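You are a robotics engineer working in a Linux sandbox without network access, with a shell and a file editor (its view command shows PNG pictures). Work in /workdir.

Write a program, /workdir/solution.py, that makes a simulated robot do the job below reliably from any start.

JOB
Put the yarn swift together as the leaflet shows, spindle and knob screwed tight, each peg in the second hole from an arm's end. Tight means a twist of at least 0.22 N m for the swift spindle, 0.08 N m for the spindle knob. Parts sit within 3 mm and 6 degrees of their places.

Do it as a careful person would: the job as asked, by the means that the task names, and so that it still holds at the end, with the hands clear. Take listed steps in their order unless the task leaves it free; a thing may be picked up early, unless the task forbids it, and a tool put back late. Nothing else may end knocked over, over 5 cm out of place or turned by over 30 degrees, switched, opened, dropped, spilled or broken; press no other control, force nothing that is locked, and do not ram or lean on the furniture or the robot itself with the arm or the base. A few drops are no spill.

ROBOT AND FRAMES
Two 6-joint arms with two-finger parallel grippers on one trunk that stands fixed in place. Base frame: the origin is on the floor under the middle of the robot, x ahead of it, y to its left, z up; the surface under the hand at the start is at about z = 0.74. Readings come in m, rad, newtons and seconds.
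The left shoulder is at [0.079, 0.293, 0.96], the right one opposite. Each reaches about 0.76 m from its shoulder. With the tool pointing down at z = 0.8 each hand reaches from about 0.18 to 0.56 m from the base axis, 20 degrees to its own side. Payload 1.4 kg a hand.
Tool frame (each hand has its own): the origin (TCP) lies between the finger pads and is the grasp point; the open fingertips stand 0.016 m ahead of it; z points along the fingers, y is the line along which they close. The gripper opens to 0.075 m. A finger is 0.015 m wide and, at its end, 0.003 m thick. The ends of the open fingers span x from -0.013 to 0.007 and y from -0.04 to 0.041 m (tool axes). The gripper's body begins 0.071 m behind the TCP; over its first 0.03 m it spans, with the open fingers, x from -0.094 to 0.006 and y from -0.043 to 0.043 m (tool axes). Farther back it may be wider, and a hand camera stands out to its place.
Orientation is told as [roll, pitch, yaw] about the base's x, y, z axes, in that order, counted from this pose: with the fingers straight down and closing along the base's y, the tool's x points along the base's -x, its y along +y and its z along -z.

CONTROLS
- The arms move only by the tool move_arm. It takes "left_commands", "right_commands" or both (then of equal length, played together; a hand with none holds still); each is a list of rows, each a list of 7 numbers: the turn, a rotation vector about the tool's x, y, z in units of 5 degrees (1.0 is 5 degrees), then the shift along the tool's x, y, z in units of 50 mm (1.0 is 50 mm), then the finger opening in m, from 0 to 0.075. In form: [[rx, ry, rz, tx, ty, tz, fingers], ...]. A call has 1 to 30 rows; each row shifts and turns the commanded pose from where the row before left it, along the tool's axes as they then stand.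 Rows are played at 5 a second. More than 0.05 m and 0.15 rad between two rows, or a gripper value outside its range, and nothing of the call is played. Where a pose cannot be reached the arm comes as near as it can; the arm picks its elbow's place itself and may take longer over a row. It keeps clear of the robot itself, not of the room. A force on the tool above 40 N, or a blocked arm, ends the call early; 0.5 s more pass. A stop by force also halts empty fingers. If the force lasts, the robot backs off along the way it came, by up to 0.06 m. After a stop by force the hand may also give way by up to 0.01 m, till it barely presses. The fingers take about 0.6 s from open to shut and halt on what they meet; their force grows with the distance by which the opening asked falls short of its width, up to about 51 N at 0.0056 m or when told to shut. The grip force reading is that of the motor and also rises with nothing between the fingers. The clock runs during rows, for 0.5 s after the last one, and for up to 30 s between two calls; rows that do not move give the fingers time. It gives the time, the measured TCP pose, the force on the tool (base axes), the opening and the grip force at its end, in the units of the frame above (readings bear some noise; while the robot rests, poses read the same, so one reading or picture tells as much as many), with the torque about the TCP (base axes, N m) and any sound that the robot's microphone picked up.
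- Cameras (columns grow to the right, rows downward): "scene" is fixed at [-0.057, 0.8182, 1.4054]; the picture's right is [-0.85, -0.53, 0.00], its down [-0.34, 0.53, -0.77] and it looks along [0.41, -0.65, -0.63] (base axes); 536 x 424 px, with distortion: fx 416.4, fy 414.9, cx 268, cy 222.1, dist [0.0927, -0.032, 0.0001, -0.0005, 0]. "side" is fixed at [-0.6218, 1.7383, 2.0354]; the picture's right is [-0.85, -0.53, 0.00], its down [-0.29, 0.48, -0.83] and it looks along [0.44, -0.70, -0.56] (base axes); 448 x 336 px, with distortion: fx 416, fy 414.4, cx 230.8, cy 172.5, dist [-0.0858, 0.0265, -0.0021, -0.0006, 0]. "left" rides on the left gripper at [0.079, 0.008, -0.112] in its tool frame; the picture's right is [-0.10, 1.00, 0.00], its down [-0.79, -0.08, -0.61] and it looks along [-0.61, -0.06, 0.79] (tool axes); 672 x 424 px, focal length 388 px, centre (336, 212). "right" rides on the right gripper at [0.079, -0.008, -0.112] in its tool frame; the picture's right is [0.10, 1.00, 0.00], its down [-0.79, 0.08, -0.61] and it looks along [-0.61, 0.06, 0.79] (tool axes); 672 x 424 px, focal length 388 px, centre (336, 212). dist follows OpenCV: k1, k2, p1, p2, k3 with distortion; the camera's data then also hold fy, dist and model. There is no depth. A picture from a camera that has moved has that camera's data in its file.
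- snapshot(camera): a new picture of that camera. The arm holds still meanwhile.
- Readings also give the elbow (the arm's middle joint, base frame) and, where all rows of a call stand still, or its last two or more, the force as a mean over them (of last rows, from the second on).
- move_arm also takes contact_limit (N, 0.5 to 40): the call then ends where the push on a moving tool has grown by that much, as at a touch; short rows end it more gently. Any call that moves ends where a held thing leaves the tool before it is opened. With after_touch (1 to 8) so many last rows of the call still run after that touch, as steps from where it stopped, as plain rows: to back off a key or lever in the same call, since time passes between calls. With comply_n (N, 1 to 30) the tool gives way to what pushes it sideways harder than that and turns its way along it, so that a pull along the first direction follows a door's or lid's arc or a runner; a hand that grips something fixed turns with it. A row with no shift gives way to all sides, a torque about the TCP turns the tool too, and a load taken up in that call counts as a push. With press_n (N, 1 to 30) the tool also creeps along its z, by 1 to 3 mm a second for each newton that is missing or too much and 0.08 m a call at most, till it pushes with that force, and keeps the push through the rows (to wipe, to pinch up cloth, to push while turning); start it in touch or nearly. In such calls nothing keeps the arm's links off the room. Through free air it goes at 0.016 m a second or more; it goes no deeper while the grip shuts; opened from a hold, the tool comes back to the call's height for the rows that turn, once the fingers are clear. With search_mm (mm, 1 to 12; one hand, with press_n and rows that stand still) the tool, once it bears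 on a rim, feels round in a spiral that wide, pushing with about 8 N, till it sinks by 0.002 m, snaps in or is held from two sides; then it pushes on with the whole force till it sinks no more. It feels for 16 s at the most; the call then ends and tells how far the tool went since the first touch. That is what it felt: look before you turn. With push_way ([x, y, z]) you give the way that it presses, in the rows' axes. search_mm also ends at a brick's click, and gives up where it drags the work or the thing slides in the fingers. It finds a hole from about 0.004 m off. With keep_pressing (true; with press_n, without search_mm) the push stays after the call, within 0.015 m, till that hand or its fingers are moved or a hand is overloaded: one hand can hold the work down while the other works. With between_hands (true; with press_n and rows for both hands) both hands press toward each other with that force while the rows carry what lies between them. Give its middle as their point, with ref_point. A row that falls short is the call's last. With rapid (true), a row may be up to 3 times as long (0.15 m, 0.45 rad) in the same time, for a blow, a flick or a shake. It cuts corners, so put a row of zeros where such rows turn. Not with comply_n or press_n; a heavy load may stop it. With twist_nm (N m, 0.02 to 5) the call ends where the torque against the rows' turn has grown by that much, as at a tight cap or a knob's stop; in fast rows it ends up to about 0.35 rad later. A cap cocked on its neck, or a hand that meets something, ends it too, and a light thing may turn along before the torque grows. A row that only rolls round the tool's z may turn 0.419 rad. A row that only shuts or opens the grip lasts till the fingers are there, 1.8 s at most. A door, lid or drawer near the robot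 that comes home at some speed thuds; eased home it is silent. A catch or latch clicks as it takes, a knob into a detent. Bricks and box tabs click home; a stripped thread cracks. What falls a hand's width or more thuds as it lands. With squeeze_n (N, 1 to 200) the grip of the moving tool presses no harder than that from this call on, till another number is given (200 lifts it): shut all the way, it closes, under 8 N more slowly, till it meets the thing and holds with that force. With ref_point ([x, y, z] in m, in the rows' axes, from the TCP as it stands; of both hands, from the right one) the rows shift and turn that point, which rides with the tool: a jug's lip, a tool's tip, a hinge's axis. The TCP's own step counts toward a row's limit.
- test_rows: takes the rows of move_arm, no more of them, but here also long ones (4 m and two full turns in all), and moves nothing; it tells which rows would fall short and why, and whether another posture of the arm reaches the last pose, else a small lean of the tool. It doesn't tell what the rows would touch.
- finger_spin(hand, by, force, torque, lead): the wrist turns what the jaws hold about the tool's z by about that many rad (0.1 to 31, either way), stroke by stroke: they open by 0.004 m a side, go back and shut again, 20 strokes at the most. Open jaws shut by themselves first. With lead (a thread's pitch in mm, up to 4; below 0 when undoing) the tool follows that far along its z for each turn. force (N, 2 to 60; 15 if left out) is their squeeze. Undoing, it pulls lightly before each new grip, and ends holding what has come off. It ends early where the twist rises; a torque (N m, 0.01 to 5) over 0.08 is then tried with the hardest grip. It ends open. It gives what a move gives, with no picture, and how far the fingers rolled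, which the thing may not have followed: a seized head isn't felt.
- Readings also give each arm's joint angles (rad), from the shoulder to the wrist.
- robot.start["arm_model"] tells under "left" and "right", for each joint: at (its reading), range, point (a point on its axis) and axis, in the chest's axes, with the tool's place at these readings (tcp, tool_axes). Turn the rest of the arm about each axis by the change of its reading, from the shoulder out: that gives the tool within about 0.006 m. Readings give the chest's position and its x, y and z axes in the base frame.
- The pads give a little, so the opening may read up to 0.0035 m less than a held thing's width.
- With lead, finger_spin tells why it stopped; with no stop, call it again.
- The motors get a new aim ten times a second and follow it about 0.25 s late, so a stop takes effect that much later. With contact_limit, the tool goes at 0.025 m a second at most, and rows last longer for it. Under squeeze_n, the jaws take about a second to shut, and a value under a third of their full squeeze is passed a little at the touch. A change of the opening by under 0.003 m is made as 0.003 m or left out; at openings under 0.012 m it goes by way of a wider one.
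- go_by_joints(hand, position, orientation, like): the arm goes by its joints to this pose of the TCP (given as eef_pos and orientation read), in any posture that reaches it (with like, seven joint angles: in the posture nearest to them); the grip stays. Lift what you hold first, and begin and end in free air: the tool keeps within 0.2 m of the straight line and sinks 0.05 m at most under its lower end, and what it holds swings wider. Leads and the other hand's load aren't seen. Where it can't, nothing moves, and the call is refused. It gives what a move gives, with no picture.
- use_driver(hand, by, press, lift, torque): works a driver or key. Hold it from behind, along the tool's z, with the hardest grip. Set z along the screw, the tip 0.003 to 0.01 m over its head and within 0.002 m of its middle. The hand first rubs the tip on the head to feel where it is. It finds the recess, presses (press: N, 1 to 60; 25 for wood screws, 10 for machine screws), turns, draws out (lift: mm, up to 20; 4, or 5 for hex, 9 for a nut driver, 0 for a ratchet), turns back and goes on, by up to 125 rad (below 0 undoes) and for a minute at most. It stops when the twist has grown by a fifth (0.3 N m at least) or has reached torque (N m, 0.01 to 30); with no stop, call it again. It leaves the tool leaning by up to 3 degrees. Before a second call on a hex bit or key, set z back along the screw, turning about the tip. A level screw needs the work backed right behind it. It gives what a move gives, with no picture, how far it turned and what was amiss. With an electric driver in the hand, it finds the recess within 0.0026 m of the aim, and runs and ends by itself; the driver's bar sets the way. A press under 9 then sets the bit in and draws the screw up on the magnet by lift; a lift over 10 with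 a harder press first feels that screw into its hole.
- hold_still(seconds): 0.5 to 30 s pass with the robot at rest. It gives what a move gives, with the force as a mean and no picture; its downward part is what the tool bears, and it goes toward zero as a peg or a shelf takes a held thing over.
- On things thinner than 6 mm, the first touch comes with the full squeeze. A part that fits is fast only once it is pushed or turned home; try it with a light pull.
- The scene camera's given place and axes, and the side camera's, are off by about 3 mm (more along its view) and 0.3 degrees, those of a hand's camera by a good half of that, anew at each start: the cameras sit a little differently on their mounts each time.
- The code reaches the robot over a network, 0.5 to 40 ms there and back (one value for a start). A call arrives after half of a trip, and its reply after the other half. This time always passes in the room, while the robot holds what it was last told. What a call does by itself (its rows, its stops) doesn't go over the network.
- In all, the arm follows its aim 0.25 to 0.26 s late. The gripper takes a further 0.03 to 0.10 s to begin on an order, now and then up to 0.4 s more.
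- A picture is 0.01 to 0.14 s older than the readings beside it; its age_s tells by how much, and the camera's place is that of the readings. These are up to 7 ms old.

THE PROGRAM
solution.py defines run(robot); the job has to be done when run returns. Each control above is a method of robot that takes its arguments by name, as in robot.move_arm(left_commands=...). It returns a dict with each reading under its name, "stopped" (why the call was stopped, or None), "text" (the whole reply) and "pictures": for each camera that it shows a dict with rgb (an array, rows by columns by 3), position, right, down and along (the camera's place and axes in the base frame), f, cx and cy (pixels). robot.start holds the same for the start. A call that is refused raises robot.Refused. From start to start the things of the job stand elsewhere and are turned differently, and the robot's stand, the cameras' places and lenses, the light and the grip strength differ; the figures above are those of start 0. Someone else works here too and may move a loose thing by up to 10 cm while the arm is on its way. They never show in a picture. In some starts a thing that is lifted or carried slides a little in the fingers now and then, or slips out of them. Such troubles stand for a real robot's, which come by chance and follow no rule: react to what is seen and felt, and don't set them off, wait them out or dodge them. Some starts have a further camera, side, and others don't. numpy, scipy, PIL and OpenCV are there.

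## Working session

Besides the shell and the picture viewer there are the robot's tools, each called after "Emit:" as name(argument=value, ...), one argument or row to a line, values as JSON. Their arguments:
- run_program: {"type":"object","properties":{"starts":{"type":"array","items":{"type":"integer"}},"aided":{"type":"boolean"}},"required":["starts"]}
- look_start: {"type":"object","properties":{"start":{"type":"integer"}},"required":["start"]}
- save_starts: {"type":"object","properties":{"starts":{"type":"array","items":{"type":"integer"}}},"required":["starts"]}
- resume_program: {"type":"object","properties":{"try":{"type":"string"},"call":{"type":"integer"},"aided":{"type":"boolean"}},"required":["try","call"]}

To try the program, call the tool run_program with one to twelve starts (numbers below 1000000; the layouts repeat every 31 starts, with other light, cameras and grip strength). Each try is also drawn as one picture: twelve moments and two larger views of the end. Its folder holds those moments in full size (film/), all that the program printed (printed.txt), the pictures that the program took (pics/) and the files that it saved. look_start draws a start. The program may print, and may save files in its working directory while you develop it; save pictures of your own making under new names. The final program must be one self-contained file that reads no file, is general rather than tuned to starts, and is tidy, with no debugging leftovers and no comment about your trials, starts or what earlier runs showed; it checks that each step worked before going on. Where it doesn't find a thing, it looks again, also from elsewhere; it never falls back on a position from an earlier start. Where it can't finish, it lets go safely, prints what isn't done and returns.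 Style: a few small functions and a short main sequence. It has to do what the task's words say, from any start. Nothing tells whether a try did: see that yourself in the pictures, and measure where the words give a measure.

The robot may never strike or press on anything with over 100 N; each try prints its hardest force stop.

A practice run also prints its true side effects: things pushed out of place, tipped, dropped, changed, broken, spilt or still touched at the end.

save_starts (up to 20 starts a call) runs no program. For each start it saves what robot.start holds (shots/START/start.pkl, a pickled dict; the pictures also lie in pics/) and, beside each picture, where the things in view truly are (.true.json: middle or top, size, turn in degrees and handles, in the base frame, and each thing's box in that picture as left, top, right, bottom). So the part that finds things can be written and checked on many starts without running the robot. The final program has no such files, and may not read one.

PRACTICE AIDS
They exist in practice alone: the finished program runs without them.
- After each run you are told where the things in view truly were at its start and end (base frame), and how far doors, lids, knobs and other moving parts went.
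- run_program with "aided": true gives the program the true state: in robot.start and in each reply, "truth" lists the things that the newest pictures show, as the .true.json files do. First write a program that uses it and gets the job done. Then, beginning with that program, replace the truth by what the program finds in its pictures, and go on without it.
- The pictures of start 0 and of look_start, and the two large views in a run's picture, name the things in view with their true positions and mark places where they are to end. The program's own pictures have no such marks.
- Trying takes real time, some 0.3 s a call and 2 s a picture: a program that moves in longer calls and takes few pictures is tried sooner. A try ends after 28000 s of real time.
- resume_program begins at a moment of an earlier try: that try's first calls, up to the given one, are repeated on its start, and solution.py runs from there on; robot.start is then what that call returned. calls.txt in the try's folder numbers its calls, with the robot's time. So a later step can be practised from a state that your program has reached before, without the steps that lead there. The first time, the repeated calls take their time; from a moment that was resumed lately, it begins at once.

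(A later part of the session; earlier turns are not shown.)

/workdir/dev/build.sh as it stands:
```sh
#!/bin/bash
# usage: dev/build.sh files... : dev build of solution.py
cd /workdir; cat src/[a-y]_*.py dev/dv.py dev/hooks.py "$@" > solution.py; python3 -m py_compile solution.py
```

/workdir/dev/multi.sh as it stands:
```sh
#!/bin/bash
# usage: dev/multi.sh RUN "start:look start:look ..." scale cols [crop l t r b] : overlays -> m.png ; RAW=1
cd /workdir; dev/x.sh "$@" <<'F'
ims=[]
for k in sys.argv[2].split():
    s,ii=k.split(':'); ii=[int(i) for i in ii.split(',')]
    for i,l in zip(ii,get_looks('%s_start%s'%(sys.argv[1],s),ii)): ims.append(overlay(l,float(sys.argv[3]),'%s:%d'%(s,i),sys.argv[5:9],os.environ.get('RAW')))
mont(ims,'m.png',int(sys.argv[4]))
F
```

```bash
cd /workdir; grep -v '^   #' runs/048_start1011/log.txt | cut -c1-170 | head -60
```

```text
>> LAY 23.427184225776475 Way(yaw=np.float64(5.497787143782138), pitch=0.9, offset=0.003, width=0.012, lean=0.0) [0.35 0.08 0.83]
 look 0 left peg(-1,0,-3|0.3) block peg peg peg
 look 1 left block peg peg peg peg
 look 2 left peg block peg peg peg
 look 3 left Ufoot Lfoot Uarm(-1,-0,1|1.0) peg block(1,2,-0|0.2) spindle.
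 look 4 left Ufoot Lfoot. Uarm! peg block spindle. Uarm!
>> LAID [[0.352, 0.083, 0.83], [0.612, -0.127, 0.805], [0.567, -0.192, 0.805], [0.622, -0.181, 0.805]]
== checkpoint step10 call 423 t 581
 look 5 left Uarm(1,-0,1|1.0) Lfoot Larm Ufoot spindle. knob ring. block
      cand peg False 0.79 102 [0.351, 0.077, 0.83] [-57.3  -0.1]
   found peg [0.351, 0.077, 0.83] lying
>> peg 6.0 0
PLAN peg 6.0 left [ 0.   -0.7   0.    0.01  0.2 ]
 look 6 left Ufoot Uarm block Lfoot peg(-0,-0,-0|1.6) spindle.
 look 7 left Ufoot(-1,1,0|0.1) Uarm! Lfoot peg(0,-0,0|1.2) block spindle. Uarm!
 look 8 left Ufoot Lfoot block Uarm! Larm(0,0,0|0.6) peg spindle. ring. Uarm!
>> fit peg left 0.85 [ 0.12  0.54  1.74  0.33  0.86 -0.8 ]
 look 9 left block Larm(0,1,-0|1.0) peg peg peg. peg.
 look 10 left Larm block peg peg peg. peg.
>> peck peg [0. 0.] [-0.2 -0.2 -7.6] [-0.   0.1 -0.1]
 look 11 left Larm(1,-0,0|4.2) block peg! peg peg. peg. peg!
>>   then [-0.3 -0.2  1.8] 0.72
 look 12 left block(-1,-1,1|0.2) Larm(0,-0,-0|0.7) peg peg peg. peg.
>>   top [ 1.1 -4.4 17.9]
>> peck peg [0. 0.] [-1.4  0.9 -9.1] [-0.1 -0.  -0. ]
 look 13 left Larm(1,-0,-0|3.7) block(1,1,-1|0.1) peg peg peg. peg.
>>   then [-1.2 -0.2 -1. ] 0.75
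 look 14 left block Larm peg! peg peg. peg. peg!
>> regain peg 0.5 None
>>   top [-3.4 -1.3 18.6]
>> peck peg [0. 0.] [ -2.9  -1.4 -11.9] [ 0.4 -0.3 -0.1]
 look 15 left Larm(1,-1,-0|2.7) block(-1,-0,-0|0.1) peg peg peg. peg.
>>   then [-4.1 -0.9 -4.8] 0.51
 look 16 left Larm(1,-1,-0|0.3) block(1,0,1|0.1) peg peg peg. peg.
>> home [ -4.7  -1.2 -11.9] 0.01
 look 17 left block(-1,-1,1|0.1) peg(-4,-3,6|3.2) Larm(-1,0,-1|1.1) peg. peg. peg
>> peg left off [-0.1 -0.1  0.9] tilt [ 0.1 -0.1]  true [0.519, 0.156, 0.857] y-108 est-true [-1.  -9.1 -0.2]
== checkpoint step11 call 453 t 622
TROUBLE lay_on not enough values to unpack (expected 5, got 1)
== checkpoint trouble_453 call 453 t 622
TROUBLE lay_on not enough values to unpack (expected 5, got 1)
== checkpoint trouble_455 call 455 t 626
TROUBLE lay_on not enough values to unpack (expected 5, got 1)
== checkpoint trouble_455 call 455 t 626
TROUBLE lay_on not enough values to unpack (expected 5, got 1)
== checkpoint trouble_455 call 455 t 626
TROUBLE lay_on not enough values to unpack (expected 5, got 1)
== checkpoint trouble_455 call 455 t 626
TROUBLE lay_on not enough values to unpack (expected 5, got 1)
== checkpoint trouble_455 call 455 t 626
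TROUBLE lay_on not enough values to unpack (expected 5, got 1)
== checkpoint trouble_455 call 455 t 626
TROUBLE lay_on not enough values to unpack (expected 5, got 1)
== checkpoint trouble_455 call 455 t 626
TROUBLE lay_on not enough values to unpack (expected 5, got 1)
== checkpoint trouble_455 call 455 t 626
```

```bash
cd /workdir; cp -r src bak/src_049; dev/build.sh
```

```text
(no output)
```

Emit:
run_program(
  starts=[1100,1101,1102,1103,1104,1105,1106,1107,1108,1109,1110,1111],
  aided=true,
)

```text
start 1100: the program ran to its end; ended at 703 s after 540 calls; force stops 0; side effects: none; picture: runs/049_start1100/film.png
truly, at the start (base frame, m): lower swift foot middle [0.465, 0.299, 0.752], turned 7.0 degrees; upper swift foot middle [0.467, 0.553, 0.752], turned 91.0 degrees; bearing ring middle [0.416, 0.149, 0.745], turned 109.0 degrees; swift arm middle [0.324, 0.544, 0.748], turned 115.0 degrees; swift arm middle [0.332, 0.035, 0.748], turned -92.0 degrees; yarn peg middle [0.46, -0.044, 0.805], turned -97.0 degrees; yarn peg middle [0.515, -0.051, 0.805], turned -97.0 degrees; yarn peg middle [0.453, -0.099, 0.805], turned -97.0 degrees; yarn peg middle [0.508, -0.106, 0.805], turned -97.0 degrees; swift spindle middle [0.524, 0.018, 0.795], turned -97.0 degrees; spindle knob middle [0.576, 0.153, 0.751], turned 23.0 degrees; red t-shirt middle [0.445, -0.57, 0.742], its own corners (two of the hem, then the upper outer ends) [[0.227, -0.437, 0.742], [0.254, -0.737, 0.743], [0.566, -0.79, 0.743], [0.525, -0.331, 0.743]], the middle of its top edge [0.624, -0.554, 0.742], 100% lying open; peg block middle [0.489, -0.033, 0.755], turned -97.0 degrees
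truly, at the end (base frame, m): lower swift foot middle [0.462, 0.269, 0.752], turned -20.0 degrees; upper swift foot middle [0.462, 0.269, 0.752], turned 71.0 degrees; bearing ring middle [0.462, 0.27, 0.801], turned 104.0 degrees; swift arm middle [0.462, 0.269, 0.814], turned 68.0 degrees; swift arm middle [0.462, 0.27, 0.814], turned -22.0 degrees; yarn peg middle [0.409, 0.14, 0.857], turned -35.0 degrees; yarn peg middle [0.592, 0.217, 0.857], turned -101.0 degrees; yarn peg middle [0.515, 0.399, 0.857], turned -36.0 degrees; yarn peg middle [0.332, 0.322, 0.857], turned -111.0 degrees; swift spindle middle [0.462, 0.269, 0.789], turned -83.0 degrees; spindle knob middle [0.462, 0.269, 0.835], turned 127.0 degrees; red t-shirt middle [0.445, -0.57, 0.742], its own corners (two of the hem, then the upper outer ends) [[0.227, -0.437, 0.742], [0.254, -0.737, 0.743], [0.566, -0.79, 0.743], [0.525, -0.331, 0.743]], the middle of its top edge [0.624, -0.554, 0.742], 100% lying open
the upper foot is not where it was; trying again
the left arm was stopped: stopped in row 3 (left hand): the held thing left the tool; the commanded pose is now the measured one; trying again
The yarn swift is together.

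start 1101: the program ran to its end; ended at 723 s after 495 calls; force stops 0; side effects: none; picture: runs/049_start1101/film.png
truly, at the start (base frame, m): lower swift foot middle [0.564, 0.101, 0.752], turned -13.0 degrees; upper swift foot middle [0.564, 0.334, 0.752], turned -180.0 degrees; bearing ring middle [0.328, 0.217, 0.745], turned -84.0 degrees; swift arm middle [0.388, 0.327, 0.748], turned -89.0 degrees; swift arm middle [0.341, -0.126, 0.748], turned -91.0 degrees; yarn peg middle [0.46, -0.196, 0.805], turned -79.0 degrees; yarn peg middle [0.515, -0.185, 0.805], turned -79.0 degrees; yarn peg middle [0.47, -0.25, 0.805], turned -79.0 degrees; yarn peg middle [0.525, -0.239, 0.805], turned -79.0 degrees; swift spindle middle [0.58, -0.083, 0.758], turned 5.0 degrees; spindle knob middle [0.561, -0.011, 0.751], turned -33.0 degrees; peg block middle [0.484, -0.176, 0.755], turned -79.0 degrees; red t-shirt middle [0.495, -0.719, 0.742], its own corners (two of the hem, then the upper outer ends) [[0.278, -0.587, 0.742], [0.304, -0.887, 0.743], [0.616, -0.94, 0.743], [0.576, -0.481, 0.743]], the middle of its top edge [0.675, -0.704, 0.742], 100% lying open
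truly, at the end (base frame, m): lower swift foot middle [0.392, 0.133, 0.752], turned -92.0 degrees; upper swift foot middle [0.392, 0.133, 0.752], turned 179.0 degrees; bearing ring middle [0.392, 0.133, 0.801], turned -175.0 degrees; swift arm middle [0.392, 0.133, 0.814], turned -3.0 degrees; swift arm middle [0.392, 0.133, 0.814], turned -93.0 degrees; yarn peg middle [0.386, -0.007, 0.857], turned -92.0 degrees; yarn peg middle [0.532, 0.126, 0.857], turned -18.0 degrees; yarn peg middle [0.252, 0.14, 0.857], turned -4.0 degrees; yarn peg middle [0.399, 0.273, 0.857], turned -84.0 degrees; swift spindle middle [0.392, 0.133, 0.789], turned -9.0 degrees; spindle knob middle [0.392, 0.133, 0.835], turned 57.0 degrees; red t-shirt middle [0.495, -0.719, 0.742], its own corners (two of the hem, then the upper outer ends) [[0.278, -0.587, 0.742], [0.304, -0.887, 0.743], [0.616, -0.94, 0.743], [0.576, -0.481, 0.743]], the middle of its top edge [0.675, -0.704, 0.742], 100% lying open
the upper foot is not where it was; trying again
The yarn swift is together.

start 1102: the program ran to its end; ended at 675 s after 536 calls; force stops 0; side effects: none; picture: runs/049_start1102/film.png
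truly, at the start (base frame, m): lower swift foot middle [0.332, 0.231, 0.752], turned -1.0 degrees; upper swift foot middle [0.481, 0.509, 0.752], turned 179.0 degrees; bearing ring middle [0.566, 0.32, 0.745], turned 154.0 degrees; swift arm middle [0.225, 0.497, 0.748], turned -99.0 degrees; swift arm middle [0.241, -0.016, 0.748], turned -76.0 degrees; yarn peg middle [0.383, -0.028, 0.805], turned -117.0 degrees; yarn peg middle [0.433, -0.054, 0.805], turned -117.0 degrees; yarn peg middle [0.358, -0.077, 0.805], turned -117.0 degrees; yarn peg middle [0.408, -0.103, 0.805], turned -117.0 degrees; swift spindle middle [0.465, 0.009, 0.795], turned -117.0 degrees; spindle knob middle [0.554, 0.142, 0.751], turned -9.0 degrees; red t-shirt middle [0.395, -0.619, 0.742], its own corners (two of the hem, then the upper outer ends) [[0.178, -0.487, 0.742], [0.204, -0.787, 0.743], [0.516, -0.84, 0.743], [0.476, -0.381, 0.743]], the middle of its top edge [0.574, -0.604, 0.742], 100% lying open; peg block middle [0.415, -0.027, 0.755], turned -117.0 degrees
truly, at the end (base frame, m): lower swift foot middle [0.386, 0.217, 0.752], turned 44.0 degrees; upper swift foot middle [0.387, 0.216, 0.752], turned 135.0 degrees; bearing ring middle [0.386, 0.217, 0.801], turned 2.0 degrees; swift arm middle [0.386, 0.217, 0.814], turned 134.0 degrees; swift arm middle [0.386, 0.217, 0.814], turned 44.0 degrees; yarn peg middle [0.487, 0.314, 0.857], turned -171.0 degrees; yarn peg middle [0.483, 0.116, 0.857], turned -77.0 degrees; yarn peg middle [0.285, 0.119, 0.857], turned -92.0 degrees; yarn peg middle [0.289, 0.318, 0.857], turned -122.0 degrees; swift spindle middle [0.386, 0.217, 0.789], turned -81.0 degrees; spindle knob middle [0.386, 0.217, 0.835], turned -43.0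 degrees; red t-shirt middle [0.395, -0.619, 0.742], its own corners (two of the hem, then the upper outer ends) [[0.178, -0.487, 0.742], [0.204, -0.787, 0.743], [0.516, -0.84, 0.743], [0.476, -0.381, 0.743]], the middle of its top edge [0.574, -0.604, 0.742], 100% lying open
the left arm was stopped: stopped in row 4 (left hand): the held thing left the tool; the commanded pose is now the measured one; trying again
the lower arm does not sit as it should; trying again
The yarn swift is together.

start 1103: the program ran to its end; ended at 276 s after 127 calls; force stops 0; side effects: none; picture: runs/049_start1103/film.png
truly, at the start (base frame, m): lower swift foot middle [0.357, 0.18, 0.752], turned -2.0 degrees; upper swift foot middle [0.417, 0.399, 0.752], turned -57.0 degrees; bearing ring middle [0.495, -0.162, 0.745], turned 56.0 degrees; swift arm middle [0.234, 0.445, 0.748], turned -102.0 degrees; swift arm middle [0.272, -0.103, 0.748], turned -81.0 degrees; yarn peg middle [0.364, -0.151, 0.805], turned -92.0 degrees; yarn peg middle [0.42, -0.153, 0.805], turned -92.0 degrees; yarn peg middle [0.362, -0.206, 0.805], turned -92.0 degrees; yarn peg middle [0.418, -0.208, 0.805], turned -92.0 degrees; swift spindle middle [0.485, -0.032, 0.757], turned 153.0 degrees; spindle knob middle [0.473, 0.078, 0.751], turned -2.0 degrees; red t-shirt middle [0.395, -0.669, 0.742], its own corners (two of the hem, then the upper outer ends) [[0.178, -0.537, 0.742], [0.204, -0.837, 0.743], [0.516, -0.89, 0.743], [0.476, -0.431, 0.743]], the middle of its top edge [0.575, -0.654, 0.742], 100% lying open; peg block middle [0.393, -0.137, 0.755], turned -92.0 degrees
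truly, at the end (base frame, m): lower swift foot middle [0.393, 0.174, 0.752], turned -15.0 degrees; upper swift foot middle [0.394, 0.174, 0.752], turned 75.0 degrees; bearing ring middle [0.495, -0.162, 0.745], turned 56.0 degrees; swift arm middle [0.234, 0.445, 0.748], turned -102.0 degrees; swift arm middle [0.272, -0.103, 0.748], turned -81.0 degrees; yarn peg middle [0.363, -0.152, 0.805], turned -92.0 degrees; yarn peg middle [0.419, -0.155, 0.805], turned -92.0 degrees; yarn peg middle [0.361, -0.207, 0.805], turned -92.0 degrees; yarn peg middle [0.417, -0.21, 0.805], turned -92.0 degrees; swift spindle middle [0.485, -0.032, 0.757], turned 153.0 degrees; spindle knob middle [0.473, 0.078, 0.751], turned -2.0 degrees; red t-shirt middle [0.395, -0.669, 0.742], its own corners (two of the hem, then the upper outer ends) [[0.178, -0.537, 0.742], [0.204, -0.837, 0.743], [0.516, -0.89, 0.743], [0.476, -0.431, 0.743]], the middle of its top edge [0.575, -0.654, 0.742], 100% lying open
the left arm was stopped: stopped in row 4 (left hand): the held thing left the tool; the commanded pose is now the measured one; trying again
the spindle is not where it was; trying again
the spindle is not where it was; trying again
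the spindle is not where it was; trying again
the spindle is not where it was; trying again
the spindle is not where it was; trying again
the spindle is not where it was; trying again
the spindle is not where it was; trying again
the spindle is not where it was; trying again
the spindle is not where it was; trying again
Not done: setting the spindle in, tightening the spindle, putting the ring on, putting the lower arm on, putting the upper arm on, putting the knob on, tightening the knob, setting peg 1, setting peg 2, setting peg 3, setting peg 4, squaring the arms up

start 1104: the program ran to its end; ended at 727 s after 488 calls; force stops 0; side effects: none; picture: runs/049_start1104/film.png
truly, at the start (base frame, m): lower swift foot middle [0.498, 0.132, 0.752], turned -4.0 degrees; upper swift foot middle [0.504, 0.338, 0.752], turned -102.0 degrees; bearing ring middle [0.294, 0.139, 0.745], turned -146.0 degrees; swift arm middle [0.292, 0.376, 0.748], turned -82.0 degrees; swift arm middle [0.289, -0.118, 0.748], turned -78.0 degrees; yarn peg middle [0.558, -0.139, 0.805], turned -79.0 degrees; yarn peg middle [0.612, -0.128, 0.805], turned -79.0 degrees; yarn peg middle [0.568, -0.193, 0.805], turned -79.0 degrees; yarn peg middle [0.623, -0.182, 0.805], turned -79.0 degrees; swift spindle middle [0.612, 0.019, 0.757], turned 34.0 degrees; spindle knob middle [0.507, 0.041, 0.751], turned -15.0 degrees; peg block middle [0.582, -0.118, 0.755], turned -79.0 degrees
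truly, at the end (base frame, m): lower swift foot middle [0.388, 0.192, 0.752], turned 74.0 degrees; upper swift foot middle [0.388, 0.192, 0.752], turned 165.0 degrees; bearing ring middle [0.388, 0.192, 0.801], turned -131.0 degrees; swift arm middle [0.388, 0.193, 0.814], turned -17.0 degrees; swift arm middle [0.388, 0.193, 0.814], turned 73.0 degrees; yarn peg middle [0.522, 0.151, 0.857], turned -179.0 degrees; yarn peg middle [0.254, 0.234, 0.857], turned 144.0 degrees; yarn peg middle [0.43, 0.326, 0.857], turned 41.0 degrees; yarn peg middle [0.347, 0.059, 0.857], turned -107.0 degrees; swift spindle middle [0.388, 0.192, 0.789], turned -96.0 degrees; spindle knob middle [0.388, 0.192, 0.835], turned 179.0 degrees; red t-shirt middle [0.445, -0.72, 0.742], its own corners (two of the hem, then the upper outer ends) [[0.227, -0.587, 0.742], [0.254, -0.887, 0.743], [0.566, -0.94, 0.743], [0.525, -0.481, 0.743]], the middle of its top edge [0.624, -0.704, 0.742], 100% lying open
the ring is not where it was; trying again
The yarn swift is together.

start 1105: the program ran to its end; ended at 748 s after 519 calls; force stops 0; side effects: none; picture: runs/049_start1105/film.png
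truly, at the start (base frame, m): lower swift foot middle [0.411, 0.145, 0.752], turned 1.0 degrees; upper swift foot middle [0.398, 0.37, 0.752], turned -119.0 degrees; bearing ring middle [0.517, 0.048, 0.745], turned 65.0 degrees; swift arm middle [0.204, 0.327, 0.748], turned -89.0 degrees; swift arm middle [0.27, -0.144, 0.748], turned -96.0 degrees; yarn peg middle [0.388, -0.17, 0.805], turned -78.0 degrees; yarn peg middle [0.442, -0.158, 0.805], turned -78.0 degrees; yarn peg middle [0.399, -0.224, 0.805], turned -78.0 degrees; yarn peg middle [0.454, -0.212, 0.805], turned -78.0 degrees; swift spindle middle [0.542, -0.066, 0.756], turned -95.0 degrees; spindle knob middle [0.368, 0.075, 0.751], turned -165.0 degrees; red t-shirt middle [0.395, -0.72, 0.742], its own corners (two of the hem, then the upper outer ends) [[0.177, -0.587, 0.742], [0.204, -0.887, 0.743], [0.516, -0.94, 0.743], [0.475, -0.481, 0.743]], the middle of its top edge [0.574, -0.704, 0.742], 100% lying open; peg block middle [0.412, -0.149, 0.755], turned -78.0 degrees; leaflet middle [0.702, 0.089, 0.873], turned -87.0 degrees
truly, at the end (base frame, m): lower swift foot middle [0.414, 0.15, 0.752], turned -1.0 degrees; upper swift foot middle [0.414, 0.15, 0.752], turned 90.0 degrees; bearing ring middle [0.415, 0.15, 0.801], turned 34.0 degrees; swift arm middle [0.414, 0.149, 0.814], turned 93.0 degrees; swift arm middle [0.414, 0.15, 0.814], turned 2.0 degrees; yarn peg middle [0.408, 0.289, 0.857], turned 49.0 degrees; yarn peg middle [0.274, 0.144, 0.857], turned -10.0 degrees; yarn peg middle [0.554, 0.156, 0.857], turned -104.0 degrees; yarn peg middle [0.421, 0.009, 0.857], turned -58.0 degrees; swift spindle middle [0.414, 0.15, 0.789], turned -27.0 degrees; spindle knob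 middle [0.414, 0.15, 0.835], turned 29.0 degrees; red t-shirt middle [0.395, -0.72, 0.742], its own corners (two of the hem, then the upper outer ends) [[0.177, -0.587, 0.742], [0.204, -0.887, 0.743], [0.516, -0.94, 0.743], [0.475, -0.481, 0.743]], the middle of its top edge [0.574, -0.704, 0.742], 100% lying open
The yarn swift is together.

start 1106: the program ran to its end; ended at 676 s after 505 calls; force stops 0; side effects: none; picture: runs/049_start1106/film.png
truly, at the start (base frame, m): lower swift foot middle [0.372, 0.103, 0.752], turned 2.0 degrees; upper swift foot middle [0.361, 0.341, 0.752], turned -96.0 degrees; bearing ring middle [0.497, 0.265, 0.745], turned -18.0 degrees; swift arm middle [0.258, 0.368, 0.748], turned 90.0 degrees; swift arm middle [0.292, -0.158, 0.748], turned -73.0 degrees; yarn peg middle [0.426, -0.231, 0.805], turned -93.0 degrees; yarn peg middle [0.482, -0.233, 0.805], turned -93.0 degrees; yarn peg middle [0.424, -0.286, 0.805], turned -93.0 degrees; yarn peg middle [0.48, -0.288, 0.805], turned -93.0 degrees; swift spindle middle [0.541, -0.116, 0.757], turned 103.0 degrees; spindle knob middle [0.474, -0.012, 0.751], turned -146.0 degrees; peg block middle [0.455, -0.217, 0.755], turned -93.0 degrees; red t-shirt middle [0.395, -0.77, 0.742], its own corners (two of the hem, then the upper outer ends) [[0.177, -0.637, 0.742], [0.204, -0.937, 0.743], [0.516, -0.99, 0.743], [0.475, -0.531, 0.743]], the middle of its top edge [0.574, -0.754, 0.742], 100% lying open; leaflet middle [0.717, 0.156, 0.873], turned -89.0 degrees
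truly, at the end (base frame, m): lower swift foot middle [0.406, 0.089, 0.752], turned -2.0 degrees; upper swift foot middle [0.406, 0.089, 0.752], turned 88.0 degrees; bearing ring middle [0.406, 0.089, 0.801], turned -83.0 degrees; swift arm middle [0.406, 0.089, 0.814], turned -94.0 degrees; swift arm middle [0.406, 0.089, 0.814], turned -4.0 degrees; yarn peg middle [0.266, 0.099, 0.857], turned -3.0 degrees; yarn peg middle [0.416, 0.228, 0.857], turned -107.0 degrees; yarn peg middle [0.395, -0.051, 0.857], turned -171.0 degrees; yarn peg middle [0.545, 0.078, 0.857], turned -109.0 degrees; swift spindle middle [0.406, 0.089, 0.789], turned 62.0 degrees; spindle knob middle [0.406, 0.089, 0.835], turned -15.0 degrees; red t-shirt middle [0.395, -0.77, 0.742], its own corners (two of the hem, then the upper outer ends) [[0.177, -0.637, 0.742], [0.204, -0.937, 0.743], [0.516, -0.99, 0.743], [0.475, -0.531, 0.743]], the middle of its top edge [0.574, -0.754, 0.742], 100% lying open
The yarn swift is together.

start 1107: the program ran to its end; ended at 775 s after 606 calls; force stops 0; side effects: none; picture: runs/049_start1107/film.png
truly, at the start (base frame, m): lower swift foot middle [0.489, 0.273, 0.752], turned -1.0 degrees; upper swift foot middle [0.508, 0.505, 0.752], turned 144.0 degrees; bearing ring middle [0.235, 0.166, 0.745], turned -32.0 degrees; swift arm middle [0.297, 0.532, 0.748], turned -94.0 degrees; swift arm middle [0.328, 0.031, 0.748], turned -81.0 degrees; yarn peg middle [0.456, -0.015, 0.805], turned -76.0 degrees; yarn peg middle [0.51, -0.002, 0.805], turned -76.0 degrees; yarn peg middle [0.469, -0.068, 0.805], turned -76.0 degrees; yarn peg middle [0.523, -0.055, 0.805], turned -76.0 degrees; swift spindle middle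 [0.543, 0.159, 0.757], turned 152.0 degrees; spindle knob middle [0.477, 0.186, 0.751], turned -76.0 degrees; red t-shirt middle [0.445, -0.569, 0.742], its own corners (two of the hem, then the upper outer ends) [[0.228, -0.437, 0.742], [0.254, -0.737, 0.743], [0.566, -0.79, 0.743], [0.526, -0.331, 0.743]], the middle of its top edge [0.624, -0.554, 0.742], 100% lying open; peg block middle [0.48, 0.006, 0.755], turned -76.0 degrees
truly, at the end (base frame, m): lower swift foot middle [0.411, 0.287, 0.752], turned -2.0 degrees; upper swift foot middle [0.411, 0.287, 0.752], turned 89.0 degrees; swift arm middle [0.411, 0.287, 0.814], turned 66.0 degrees; swift arm middle [0.411, 0.287, 0.814], turned -24.0 degrees; yarn peg middle [0.469, 0.414, 0.857], turned -69.0 degrees; yarn peg middle [0.354, 0.159, 0.857], turned -159.0 degrees; yarn peg middle [0.325, -0.073, 0.748], turned -149.0 degrees; swift spindle middle [0.411, 0.287, 0.789], turned 80.0 degrees; spindle knob middle [0.411, 0.287, 0.835], turned -80.0 degrees; red t-shirt middle [0.445, -0.569, 0.742], its own corners (two of the hem, then the upper outer ends) [[0.228, -0.437, 0.742], [0.254, -0.737, 0.743], [0.566, -0.79, 0.743], [0.526, -0.331, 0.743]], the middle of its top edge [0.624, -0.554, 0.742], 100% lying open
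the left arm was stopped: it fell short; trying again
it found no way there; nothing moved; trying again
it found no way there; nothing moved; trying again
it found no way there; nothing moved; trying again
it found no way there; nothing moved; trying again
it found no way there; nothing moved; trying again
it found no way there; nothing moved; trying again
it found no way there; nothing moved; trying again
it found no way there; nothing moved; trying again
Not done: setting peg 4, squaring the arms up

start 1108: the program ran to its end; ended at 649 s after 494 calls; force stops 0; side effects: none; picture: runs/049_start1108/film.png
truly, at the start (base frame, m): lower swift foot middle [0.41, 0.291, 0.752], turned 0.0 degrees; upper swift foot middle [0.449, 0.519, 0.752], turned 115.0 degrees; bearing ring middle [0.546, 0.127, 0.745], turned 121.0 degrees; swift arm middle [0.266, 0.539, 0.748], turned 106.0 degrees; swift arm middle [0.297, 0.023, 0.748], turned -85.0 degrees; yarn peg middle [0.45, -0.064, 0.805], turned -56.0 degrees; yarn peg middle [0.496, -0.033, 0.805], turned -56.0 degrees; yarn peg middle [0.48, -0.11, 0.805], turned -56.0 degrees; yarn peg middle [0.527, -0.079, 0.805], turned -56.0 degrees; swift spindle middle [0.459, 0.135, 0.757], turned 142.0 degrees; spindle knob middle [0.395, 0.136, 0.751], turned -122.0 degrees; red t-shirt middle [0.395, -0.57, 0.742], its own corners (two of the hem, then the upper outer ends) [[0.177, -0.437, 0.742], [0.204, -0.737, 0.743], [0.516, -0.79, 0.743], [0.475, -0.331, 0.743]], the middle of its top edge [0.574, -0.554, 0.742], 100% lying open; peg block middle [0.465, -0.036, 0.755], turned -56.0 degrees
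truly, at the end (base frame, m): lower swift foot middle [0.392, 0.279, 0.752], turned 74.0 degrees; upper swift foot middle [0.392, 0.279, 0.752], turned -15.0 degrees; bearing ring middle [0.392, 0.279, 0.801], turned 135.0 degrees; swift arm middle [0.392, 0.279, 0.814], turned -19.0 degrees; swift arm middle [0.392, 0.279, 0.814], turned 71.0 degrees; yarn peg middle [0.436, 0.412, 0.857], turned -4.0 degrees; yarn peg middle [0.525, 0.235, 0.857], turned -75.0 degrees; yarn peg middle [0.348, 0.146, 0.857], turned -54.0 degrees; yarn peg middle [0.259, 0.324, 0.857], turned -79.0 degrees; swift spindle middle [0.392, 0.279, 0.789], turned 83.0 degrees; spindle knob middle [0.392, 0.279, 0.835], turned -138.0 degrees; red t-shirt middle [0.395, -0.57, 0.742], its own corners (two of the hem, then the upper outer ends) [[0.177, -0.437, 0.742], [0.204, -0.737, 0.743], [0.516, -0.79, 0.743], [0.475, -0.331, 0.743]], the middle of its top edge [0.574, -0.554, 0.742], 100% lying open
The yarn swift is together.

start 1109: the program ran to its end; ended at 687 s after 511 calls; force stops 0; side effects: none; picture: runs/049_start1109/film.png
truly, at the start (base frame, m): lower swift foot middle [0.559, 0.291, 0.752], turned -167.0 degrees; upper swift foot middle [0.572, 0.561, 0.752], turned -84.0 degrees; bearing ring middle [0.542, 0.201, 0.745], turned -166.0 degrees; swift arm middle [0.324, 0.41, 0.748], turned -103.0 degrees; swift arm middle [0.368, -0.064, 0.748], turned -84.0 degrees; yarn peg middle [0.468, -0.076, 0.805], turned -81.0 degrees; yarn peg middle [0.524, -0.068, 0.805], turned -81.0 degrees; yarn peg middle [0.477, -0.131, 0.805], turned -81.0 degrees; yarn peg middle [0.532, -0.122, 0.805], turned -81.0 degrees; swift spindle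 middle [0.638, 0.163, 0.757], turned -44.0 degrees; spindle knob middle [0.564, 0.137, 0.751], turned 171.0 degrees; red t-shirt middle [0.495, -0.62, 0.742], its own corners (two of the hem, then the upper outer ends) [[0.277, -0.487, 0.742], [0.304, -0.787, 0.743], [0.616, -0.84, 0.743], [0.575, -0.381, 0.743]], the middle of its top edge [0.674, -0.604, 0.742], 100% lying open; peg block middle [0.494, -0.057, 0.755], turned -81.0 degrees
truly, at the end (base frame, m): lower swift foot middle [0.4, 0.244, 0.752], turned -150.0 degrees; upper swift foot middle [0.4, 0.244, 0.752], turned 120.0 degrees; bearing ring middle [0.4, 0.244, 0.801], turned 89.0 degrees; swift arm middle [0.4, 0.244, 0.814], turned 122.0 degrees; swift arm middle [0.4, 0.244, 0.814], turned 32.0 degrees; yarn peg middle [0.519, 0.317, 0.857], turned -103.0 degrees; yarn peg middle [0.474, 0.125, 0.857], turned -14.0 degrees; yarn peg middle [0.281, 0.171, 0.857], turned -44.0 degrees; yarn peg middle [0.327, 0.363, 0.857], turned -104.0 degrees; swift spindle middle [0.4, 0.244, 0.789], turned 79.0 degrees; spindle knob middle [0.4, 0.244, 0.835], turned -98.0 degrees; red t-shirt middle [0.495, -0.62, 0.742], its own corners (two of the hem, then the upper outer ends) [[0.277, -0.487, 0.742], [0.304, -0.787, 0.743], [0.616, -0.84, 0.743], [0.575, -0.381, 0.743]], the middle of its top edge [0.674, -0.604, 0.742], 100% lying open
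The yarn swift is together.

start 1110: the program ran to its end; ended at 746 s after 529 calls; force stops 0; side effects: none; picture: runs/049_start1110/film.png
truly, at the start (base frame, m): lower swift foot middle [0.202, 0.008, 0.752], turned -83.0 degrees; upper swift foot middle [0.523, 0.368, 0.752], turned 76.0 degrees; bearing ring middle [0.398, 0.149, 0.745], turned -106.0 degrees; swift arm middle [0.294, 0.328, 0.748], turned -87.0 degrees; swift arm middle [0.327, -0.143, 0.748], turned -88.0 degrees; yarn peg middle [0.485, -0.206, 0.805], turned -121.0 degrees; yarn peg middle [0.533, -0.235, 0.805], turned -121.0 degrees; yarn peg middle [0.457, -0.253, 0.805], turned -121.0 degrees; yarn peg middle [0.505, -0.282, 0.805], turned -121.0 degrees; swift spindle middle [0.653, -0.253, 0.758], turned 64.0 degrees; spindle knob middle [0.464, 0.044, 0.751], turned 56.0 degrees; red t-shirt middle [0.395, -0.77, 0.742], its own corners (two of the hem, then the upper outer ends) [[0.177, -0.637, 0.742], [0.204, -0.937, 0.743], [0.516, -0.99, 0.743], [0.475, -0.531, 0.743]], the middle of its top edge [0.574, -0.754, 0.742], 100% lying open; peg block middle [0.517, -0.207, 0.755], turned -121.0 degrees
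truly, at the end (base frame, m): lower swift foot middle [0.377, 0.153, 0.752], turned -94.0 degrees; upper swift foot middle [0.377, 0.153, 0.752], turned -4.0 degrees; bearing ring middle [0.377, 0.153, 0.801], turned -142.0 degrees; swift arm middle [0.377, 0.153, 0.814], turned 174.0 degrees; swift arm middle [0.377, 0.153, 0.814], turned -96.0 degrees; yarn peg middle [0.361, 0.014, 0.857], turned -171.0 degrees; yarn peg middle [0.392, 0.292, 0.857], turned -143.0 degrees; yarn peg middle [0.238, 0.168, 0.857], turned -36.0 degrees; yarn peg middle [0.516, 0.138, 0.857], turned -127.0 degrees; swift spindle middle [0.377, 0.153, 0.789], turned -92.0 degrees; spindle knob middle [0.377, 0.153, 0.835], turned -156.0 degrees; red t-shirt middle [0.395, -0.77, 0.742], its own corners (two of the hem, then the upper outer ends) [[0.177, -0.637, 0.742], [0.204, -0.937, 0.743], [0.516, -0.99, 0.743], [0.475, -0.531, 0.743]], the middle of its top edge [0.574, -0.754, 0.742], 100% lying open
The yarn swift is together.

start 1111: the program ran to its end; ended at 652 s after 511 calls; force stops 0; side effects: none; picture: runs/049_start1111/film.png
truly, at the start (base frame, m): lower swift foot middle [0.456, 0.285, 0.752], turned 24.0 degrees; upper swift foot middle [0.413, 0.61, 0.752], turned -120.0 degrees; bearing ring middle [0.416, 0.433, 0.745], turned 80.0 degrees; swift arm middle [0.237, 0.549, 0.748], turned -79.0 degrees; swift arm middle [0.253, 0.017, 0.748], turned -87.0 degrees; yarn peg middle [0.378, 0.016, 0.805], turned -75.0 degrees; yarn peg middle [0.432, 0.03, 0.805], turned -75.0 degrees; yarn peg middle [0.392, -0.037, 0.805], turned -75.0 degrees; yarn peg middle [0.446, -0.023, 0.805], turned -75.0 degrees; swift spindle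 middle [0.443, 0.148, 0.757], turned 164.0 degrees; spindle knob middle [0.528, 0.114, 0.751], turned 81.0 degrees; red t-shirt middle [0.395, -0.569, 0.742], its own corners (two of the hem, then the upper outer ends) [[0.178, -0.437, 0.742], [0.204, -0.737, 0.743], [0.516, -0.79, 0.743], [0.476, -0.331, 0.743]], the middle of its top edge [0.574, -0.554, 0.742], 100% lying open
truly, at the end (base frame, m): lower swift foot middle [0.432, 0.288, 0.752], turned 59.0 degrees; upper swift foot middle [0.432, 0.288, 0.752], turned 149.0 degrees; bearing ring middle [0.432, 0.288, 0.801], turned 64.0 degrees; swift arm middle [0.432, 0.288, 0.814], turned 150.0 degrees; swift arm middle [0.433, 0.288, 0.814], turned 60.0 degrees; yarn peg middle [0.363, 0.166, 0.857], turned -15.0 degrees; yarn peg middle [0.502, 0.409, 0.857], turned -19.0 degrees; yarn peg middle [0.311, 0.358, 0.857], turned -16.0 degrees; yarn peg middle [0.554, 0.218, 0.857], turned -45.0 degrees; swift spindle middle [0.432, 0.288, 0.789], turned 107.0 degrees; spindle knob middle [0.432, 0.288, 0.835], turned 169.0 degrees; red t-shirt middle [0.395, -0.569, 0.742], its own corners (two of the hem, then the upper outer ends) [[0.178, -0.437, 0.742], [0.204, -0.737, 0.743], [0.516, -0.79, 0.743], [0.476, -0.331, 0.743]], the middle of its top edge [0.574, -0.554, 0.742], 100% lying open
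The yarn swift is together.
```

```bash
cd /workdir; grep -n -i "spindle" runs/049_start1103/log.txt | cut -c1-170 | head -48; echo; n=$(grep -n "fell short" runs/049_start1107/log.txt | head -1 | cut -d: -f1); sed -n "$((n-22)),$((n+10))p" runs/049_start1107/log.txt | cut -c1-330
```

```text
19:      cand spindle False 0.96 42 [0.486, -0.028, 0.757] [-57.3   0.2]
20:   found spindle [0.486, -0.028, 0.757] lying
21: look 1 right Uarm(-2,0,1|0.3) block(-0,-0,1|0.3) peg peg peg peg. spindle.
26: look 2 left Uarm(3,0,2|0.4) spindle(-0,-0,-1|0.6) ring(-1,-1,-0|0.1) knob
33:      cand spindle False 0.71 78 [0.488, -0.029, 0.757] [-56.5  -0.5]
34:   found spindle [0.488, -0.029, 0.757] lying
37: look 4 left Lfoot(-2,-1,-1|0.3) Ufoot block(-0,-0,1|0.1) spindle Larm! Larm!
54:    truth spindle [0.485, -0.032, 0.757] y153 est y149 est-true [2.7 3.1 0. ]
60: look 7 left Lfoot(0,-1,-0|0.2) Ufoot spindle! block spindle!
63: look 8 left Lfoot spindle! Ufoot spindle!
68: look 9 left Lfoot Ufoot spindle! block. spindle!
70: look 10 left Lfoot Ufoot block spindle(0,-0,1|7.2) ring
74: look 11 left Lfoot(-2,0,-0|0.1) Ufoot block ring knob. spindle.
112: look 18 left Lfoot Ufoot spindle(-1,-0,-0|1.3) ring knob block Uarm.
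114: look 19 left Lfoot(1,2,-0|0.2) Ufoot spindle(1,0,-1|1.0) knob(1,0,0|1.3) ring block Uarm.
119: look 20 left Lfoot(1,1,-0|0.1) Ufoot(0,1,1|1.1) knob spindle(-0,0,1|0.6) Uarm ring
123: look 21 left Lfoot Ufoot knob Uarm spindle block
126:PLAN spindle 3.6 left [ 3.14  0.7  -0.01  0.03 -0.2 ]
128: look 22 left spindle! peg(-3,1,-2|0.3) block ring peg. spindle!
129:TROUBLE mount the spindle is not where it was
134: look 23 left block(1,-1,1|0.1) peg peg spindle(-0,1,-0|8.0) peg peg knob Lfoot Uarm ring.
135:PLAN spindle 4.3 left [3.14 0.8  0.03 0.01 0.  ]
137: look 24 left block(-1,1,-1|0.1) peg spindle! peg ring knob spindle!
138:TROUBLE mount the spindle is not where it was
143: look 25 left block(2,0,0|0.3) peg peg spindle peg peg knob Lfoot Uarm ring
144:PLAN spindle 5.9 right [3.14 0.6  0.03 0.01 0.  ]
147: look 26 right block(-1,-5,-2|1.3) spindle(0,-1,-0|1.1) peg(2,-1,-1|0.4) knob ring Lfoot
150: look 27 right block spindle! knob ring peg. spindle!
151:TROUBLE mount the spindle is not where it was
157: look 28 right Lfoot(-1,1,2|0.3) block peg spindle(-0,0,-0|2.5) peg Ufoot ring peg! knob peg!
158:PLAN spindle 6.7 left [3.14 0.5  0.03 0.01 0.4 ]
159:PLAN relay spindle 4.9 ('left', array([ 3.14,  0.4 , -0.01,  0.03,  0.2 ]), array([0.51, 0.35]))
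162: look 29 left spindle(0,-1,1|0.1) block ring
165: look 30 left spindle! block(0,1,-0|0.1) ring(2,1,-1|0.1) spindle!
166:TROUBLE mount the spindle is not where it was
171: look 31 left block peg peg spindle(0,0,0|2.2) peg peg Lfoot knob Uarm ring
172:PLAN spindle 6.5 left [3.14 0.5  0.03 0.01 0.4 ]
173:PLAN relay spindle 5.9 ('left', array([3.14, 0.3 , 0.03, 0.01, 0.  ]), array([0.44, 0.57]))
175: look 32 left block(-1,-0,-1|0.2) spindle! peg ring peg spindle(1,-1,-0|1.2)
178: look 33 left block(1,1,1|0.1) spindle! ring peg knob spindle!
179:TROUBLE mount the spindle is not where it was
184: look 34 left block(-1,-1,1|0.2) peg peg spindle(-0,1,0|0.4) peg peg Lfoot knob Uarm ring.
185:PLAN spindle 6.7 left [ 3.14  0.4   0.03  0.01 -0.4 ]
186:PLAN relay spindle 6.2 ('left', array([3.14, 0.2 , 0.03, 0.01, 0.  ]), array([0.52, 0.53]))
188: look 35 left block peg spindle! peg knob ring peg peg. spindle!
189:TROUBLE mount the spindle is not where it was
194: look 36 left block(-1,-1,1|0.3) peg spindle peg peg Lfoot peg knob Uarm ring.
195:PLAN spindle 7.3 left [3.14 0.8  0.03 0.01 0.  ]

>> peck peg [ 0.8 -0.2] [ 0.4 -1.1 -8.6] [-0.1 -0.  -0. ]
 look 177 left Uarm(0,-2,1|4.0) Ufoot Larm Lfoot spindle peg knob peg! ring. peg. peg!
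>>   then [1.3 0.5 0. ] 0.58
   #570 733.9s l 5r  [0.2689, 0.3262, 0.8757] F [-3.0, -0.9, 5.3] M [0.04, 0.08, 0.05] g 0.0120 58 
 look 178 left Uarm(0,1,-0|1.5) Ufoot Larm Lfoot spindle. peg peg. knob peg! ring. peg!
>> home [ 2.1 -0.6 -0.6] 0.58
   #572 738.1s l 15r  [0.2779, 0.3256, 0.876] F [-4.3, -0.9, 5.6] M [0.05, 0.1, 0.05] g 0.0120 59 
 look 179 left Uarm(-0,1,-1|6.2) Ufoot(-1,-0,-0|0.9) Larm Lfoot spindle peg ring. knob peg! peg. peg!
>> home [ -6.6 -17.3   0.4] 0.58
   #574 740.3s l 2r  [0.2811, 0.3246, 0.9095] F [0.2, -0.4, -0.8] M [-0.01, -0.03, 0.0] g 0.0120 59 
 look 180 left Larm(1,-1,1|0.6) Uarm(0,0,0|1.0) Ufoot Lfoot(-2,-0,-1|0.2) spindle peg ring. knob peg! peg. peg!
>> regain peg 0.44 None
>>   top [ -4.6 -21.9  23. ]
   #576 744.4s l 10r  [0.2765, 0.3403, 0.8781] F [-0.2, 1.1, 1.2] M [0.02, -0.05, -0.01] g 0.0120 59 
>> peck peg [ 0.8 -0.2] [-1.  -3.3 -8.7] [ 0.6 -0.5  0.2]
 look 181 left Uarm(1,-1,0|3.8) Ufoot Larm Lfoot spindle peg peg! knob ring. peg. peg!
>>   then [-0.5 -1.4 -0.1] 0.61
   #578 746.2s l 2r  [0.2799, 0.3413, 0.9087] F [-0.6, -0.1, -0.2] M [0.0, -0.03, 0.02] g 0.0120 59 
 look 182 left Larm(1,1,0|0.5) Uarm(0,1,0|0.8) Ufoot Lfoot spindle peg ring. peg(5,2,1|0.9) knob peg.
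>>   top [ 7.7 -7.8 22.9]
   #580 747.6s l 9r  [0.28, 0.3413, 0.9088] F [-0.4, -0.2, -0.2] M [0.0, 0.01, 0.01] g 0.0120 59 left hand out of reach, approached as far as the arm can: row 1 (row 1: the arm would meet the robot's body; short by 0.012 m and 0.017 rad)
   #581 748.4s l go_by_joints {'position': [0.28, 0.3413, 0.9088], 'orientation': [-0.022, -0.658, 0.403], 'like': [-0.119, -0.623, 0.0, 2.625, 0.496, 1.721, 0.227]} [0.28, 0.3412, 0.909] F [-0.6, 0.3, 0.0] M [-0.04, -0.03, -0.01] g 0.0120 59 
TROUBLE set_peg the left arm was stopped: it fell short
== checkpoint trouble_581 call 581 t 748
   #582 749.1s l 4r  [0.2796, 0.341, 0.9089] F [0.4, 0.2, -0.8] M [0.01, 0.03, -0.02] g 0.0120 59 left hand out of reach, approached as far as the arm can: row 1 (row 1: the arm would meet the robot's body; short by 0.009 m and 0.0 rad)
   REFUSED go_by_joints it found no way there; nothing moved
TROUBLE set_peg it found no way there; nothing moved
== checkpoint trouble_582 call 582 t 749
   #583 749.9s l 4r  [0.2796, 0.341, 0.9089] F [-0.5, 0.5, -0.1] M [0.03, -0.02, 0.02] g 0.0120 60 left hand out of reach, approached as far as the arm can: row 1 (row 1: the arm would meet the robot's body; short by 0.01 m and 0.0 rad)
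   REFUSED go_by_joints it found no way there; nothing moved
TROUBLE set_peg it found no way there; nothing moved
== checkpoint trouble_583 call 583 t 750
   #584 750.7s l 4r  [0.2796, 0.341, 0.9089] F [-0.3, -0.3, -0.6] M [0.0, 0.02, 0.02] g 0.0120 59 left hand out of reach, approached as far as the arm can: row 1 (row 1: the arm would meet the robot's body; short by 0.01 m and 0.0 rad)
```

```bash
cd /workdir; GAMMA=0.7 dev/multi.sh 049 "1103:22,23,24,27,30,33 1107:170,176,177,180,181,182" 0.62 4 60 60 612 424; sed -n '/fit peg/h; /fell short/{x;p;q}' runs/049_start1107/log.txt; awk '/checkpoint step12/,/ look 177/' runs/049_start1107/log.txt | grep -v '^   #' | cut -c1-150 | grep -v '^ look' | head -40; cat src/d_kin.py | sed -n 1,62p
```

```text
>> fit peg left 0.56 [ 0.37 -0.31  2.55  0.65  2.11  1.15]
== checkpoint step12 call 503 t 632
>> peg 1.7 0
PLAN peg 1.7 left [5.5  0.6  0.   0.01 0.  ]
>> fit peg left 0.56 [ 0.37 -0.31  2.55  0.65  2.11  1.15]
>> regain peg 0.32 None
>> regain peg 0.26 None
>> peck peg [0. 0.] [-0.6  0.6 -8.1] [-0.   0.2 -0.2]
>>   then [-1.4  1.5  1.8] 1.47
>> regain peg 0.27 None
>>   top [ 1.7  1.2 22.4]
>> peck peg [0. 0.] [ 0.2  1.2 -8.3] [-0.2  0.2 -0.1]
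>>   then [-0.8  1.4  0.3] 1.33
>> regain peg 0.28 None
>>   top [ 0.2  1.6 23.7]
>> peck peg [ 0.  -0.2] [-0.   0.7 -8.5] [-0.1  0.  -0. ]
>>   then [-1.5  0.1  0.2] 1.31
>> regain peg 0.27 None
>>   top [-0.2 -1.  22.6]
>> peck peg [ 0.2 -0.2] [-1.3 -0.6 -8.6] [-0.3 -0.2 -0.1]
>>   then [-1.3 -0.4  0.2] 1.31
>> regain peg 0.28 None
>>   top [ 0.1 -1.1 21.6]
>> peck peg [0.2 0. ] [-0.1 -0.  -8.6] [-0.   0.  -0.1]
>>   then [-0.9 -0.3 -0. ] 1.36
>> regain peg 0.32 None
>>   top [ 0.1 -1.8 24.8]
>> peck peg [0.5 0. ] [-0.9  0.6 -8.3] [-0.3 -0.1  0.2]
>>   then [-0.8  1.4 -0. ] 1.42
>> regain peg 0.3 None
>>   top [ 1.  -1.  23.9]
>> peck peg [ 0.5 -0.2] [ 0.6 -0.7 -7.7] [ 0.1  0.1 -0. ]
>>   then [ 0.4 -0.2  0. ] 0.58
>> home [ 0.9 -0.6 -0.3] 0.58
>> home [ -9.2 -22.5   1. ] 0.63
>> regain peg 0.38 None
>>   top [ -7.9 -24.4  22.3]
>> peck peg [ 0.5 -0.2] [ 0.4  0.7 -9. ] [-0.  -0.   0.2]
>>   then [0.2 1.9 0.2] 1.53
>> regain peg 0.32 None
>>   top [ 2.3 -0.3 22.8]

# ---------------------------------------------------------------- kinematics

LIMITS = np.array([[-2.583, 3.019], [-1.536, 2.059], [0.34, 3.054], [-1.536, 1.536], [0.035, 3.107], [-2.059, 2.059]])
UPPER, FORE, BEND, WRIST = 0.264, 0.2523, 0.2403, 0.0739
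WRIST_TO_TCP = np.array([0.044, 0, 0.1664])
STIFFNESS = np.array([80, 80, 80, 10, 10, 10])


def shoulder(sign):
    return np.array([0.06, 0.3 * sign, 0.96])


def forward(sign, q):
    """The tool's pose and the places of shoulder, elbow and the two wrist joints. sign is 1 for the left arm."""
    out = np.array([np.cos(q[0]), -sign * np.sin(q[0]), 0])

    def leaning(angle):
        return out * np.sin(angle) + Z * np.cos(angle)

    pitch = q[1] + q[2] + q[3]
    joints = shoulder(sign) + np.cumsum([0.02 * out, UPPER * leaning(q[1]), FORE * leaning(q[1] + q[2] - BEND),
                                         WRIST * leaning(pitch)], axis=0)
    ahead = leaning(pitch - np.pi / 2)
    R = np.column_stack([-ahead, np.cross(Z, out), leaning(pitch)])
    R = rot(ahead * sign * (q[4] - np.pi / 2)) @ R @ rot(-Z * sign * q[5])
    return pose(joints[3] + R @ WRIST_TO_TCP, R), joints


def inverse(sign, T):
    """The joint angles for one tool pose or a stack of them. For a pose that is too far, the elbow is at its end."""
    R = T[..., :3, :3]
    x, y, z = np.moveaxis(T[..., :3, 3] - R @ WRIST_TO_TCP - shoulder(sign), -1, 0)
    turn = np.arctan2(y, x)
    c, s = np.cos(turn), np.sin(turn)
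    pitch = np.arctan2(R[..., 0, 2] * c + R[..., 1, 2] * s, R[..., 2, 2]) % (2 * np.pi)
    lean = np.arcsin(np.clip(R[..., 1, 2] * c - R[..., 0, 2] * s, -1, 1))
    ahead = np.stack([-c * np.cos(pitch), -s * np.cos(pitch), np.sin(pitch)], -1)
    roll = np.arctan2((ahead * R[..., 1]).sum(-1), -(ahead * R[..., 0]).sum(-1))
    r, h = np.hypot(x, y) - 0.02 - WRIST * np.sin(pitch), z - WRIST * np.cos(pitch)
    fold = np.clip((r * r + h * h - UPPER ** 2 - FORE ** 2) / (2 * UPPER * FORE), -1, np.cos(LIMITS[2, 0] - BEND))
    elbow = np.arccos(fold)
    lift = np.arctan2(r, h) - np.arctan2(FORE * np.sin(elbow), UPPER + FORE * fold)
    return np.stack([-sign * turn, lift, elbow + BEND, pitch - lift - elbow - BEND, np.pi / 2 + sign * lean, -sign * roll], -1)


def sprung(sign, T, wrench):
    """The joints are springs: this is the command under which the tool, held at T, exerts that force and torque."""
    q = inverse(sign, T)
    held = forward(sign, q)[0]
    slopes = np.array([gap(held, forward(sign, q + step)[0]) / 1e-5 for step in 1e-5 * np.eye(6)])
    return forward(sign, q + slopes @ wrench / STIFFNESS)[0] @ inv(held) @ T


def slack(q):
    """How far the joints are from their nearest end, in rad."""
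    return np.minimum(q - LIMITS[:, 0], LIMITS[:, 1] - q).min(-1)


def clamped(sign, T, margin=0.0):
    """T, or the pose next to it at which every joint keeps that margin from its ends."""
    return forward(sign, np.clip(inverse(sign, T), *(LIMITS + [margin, -margin]).T))[0]
```

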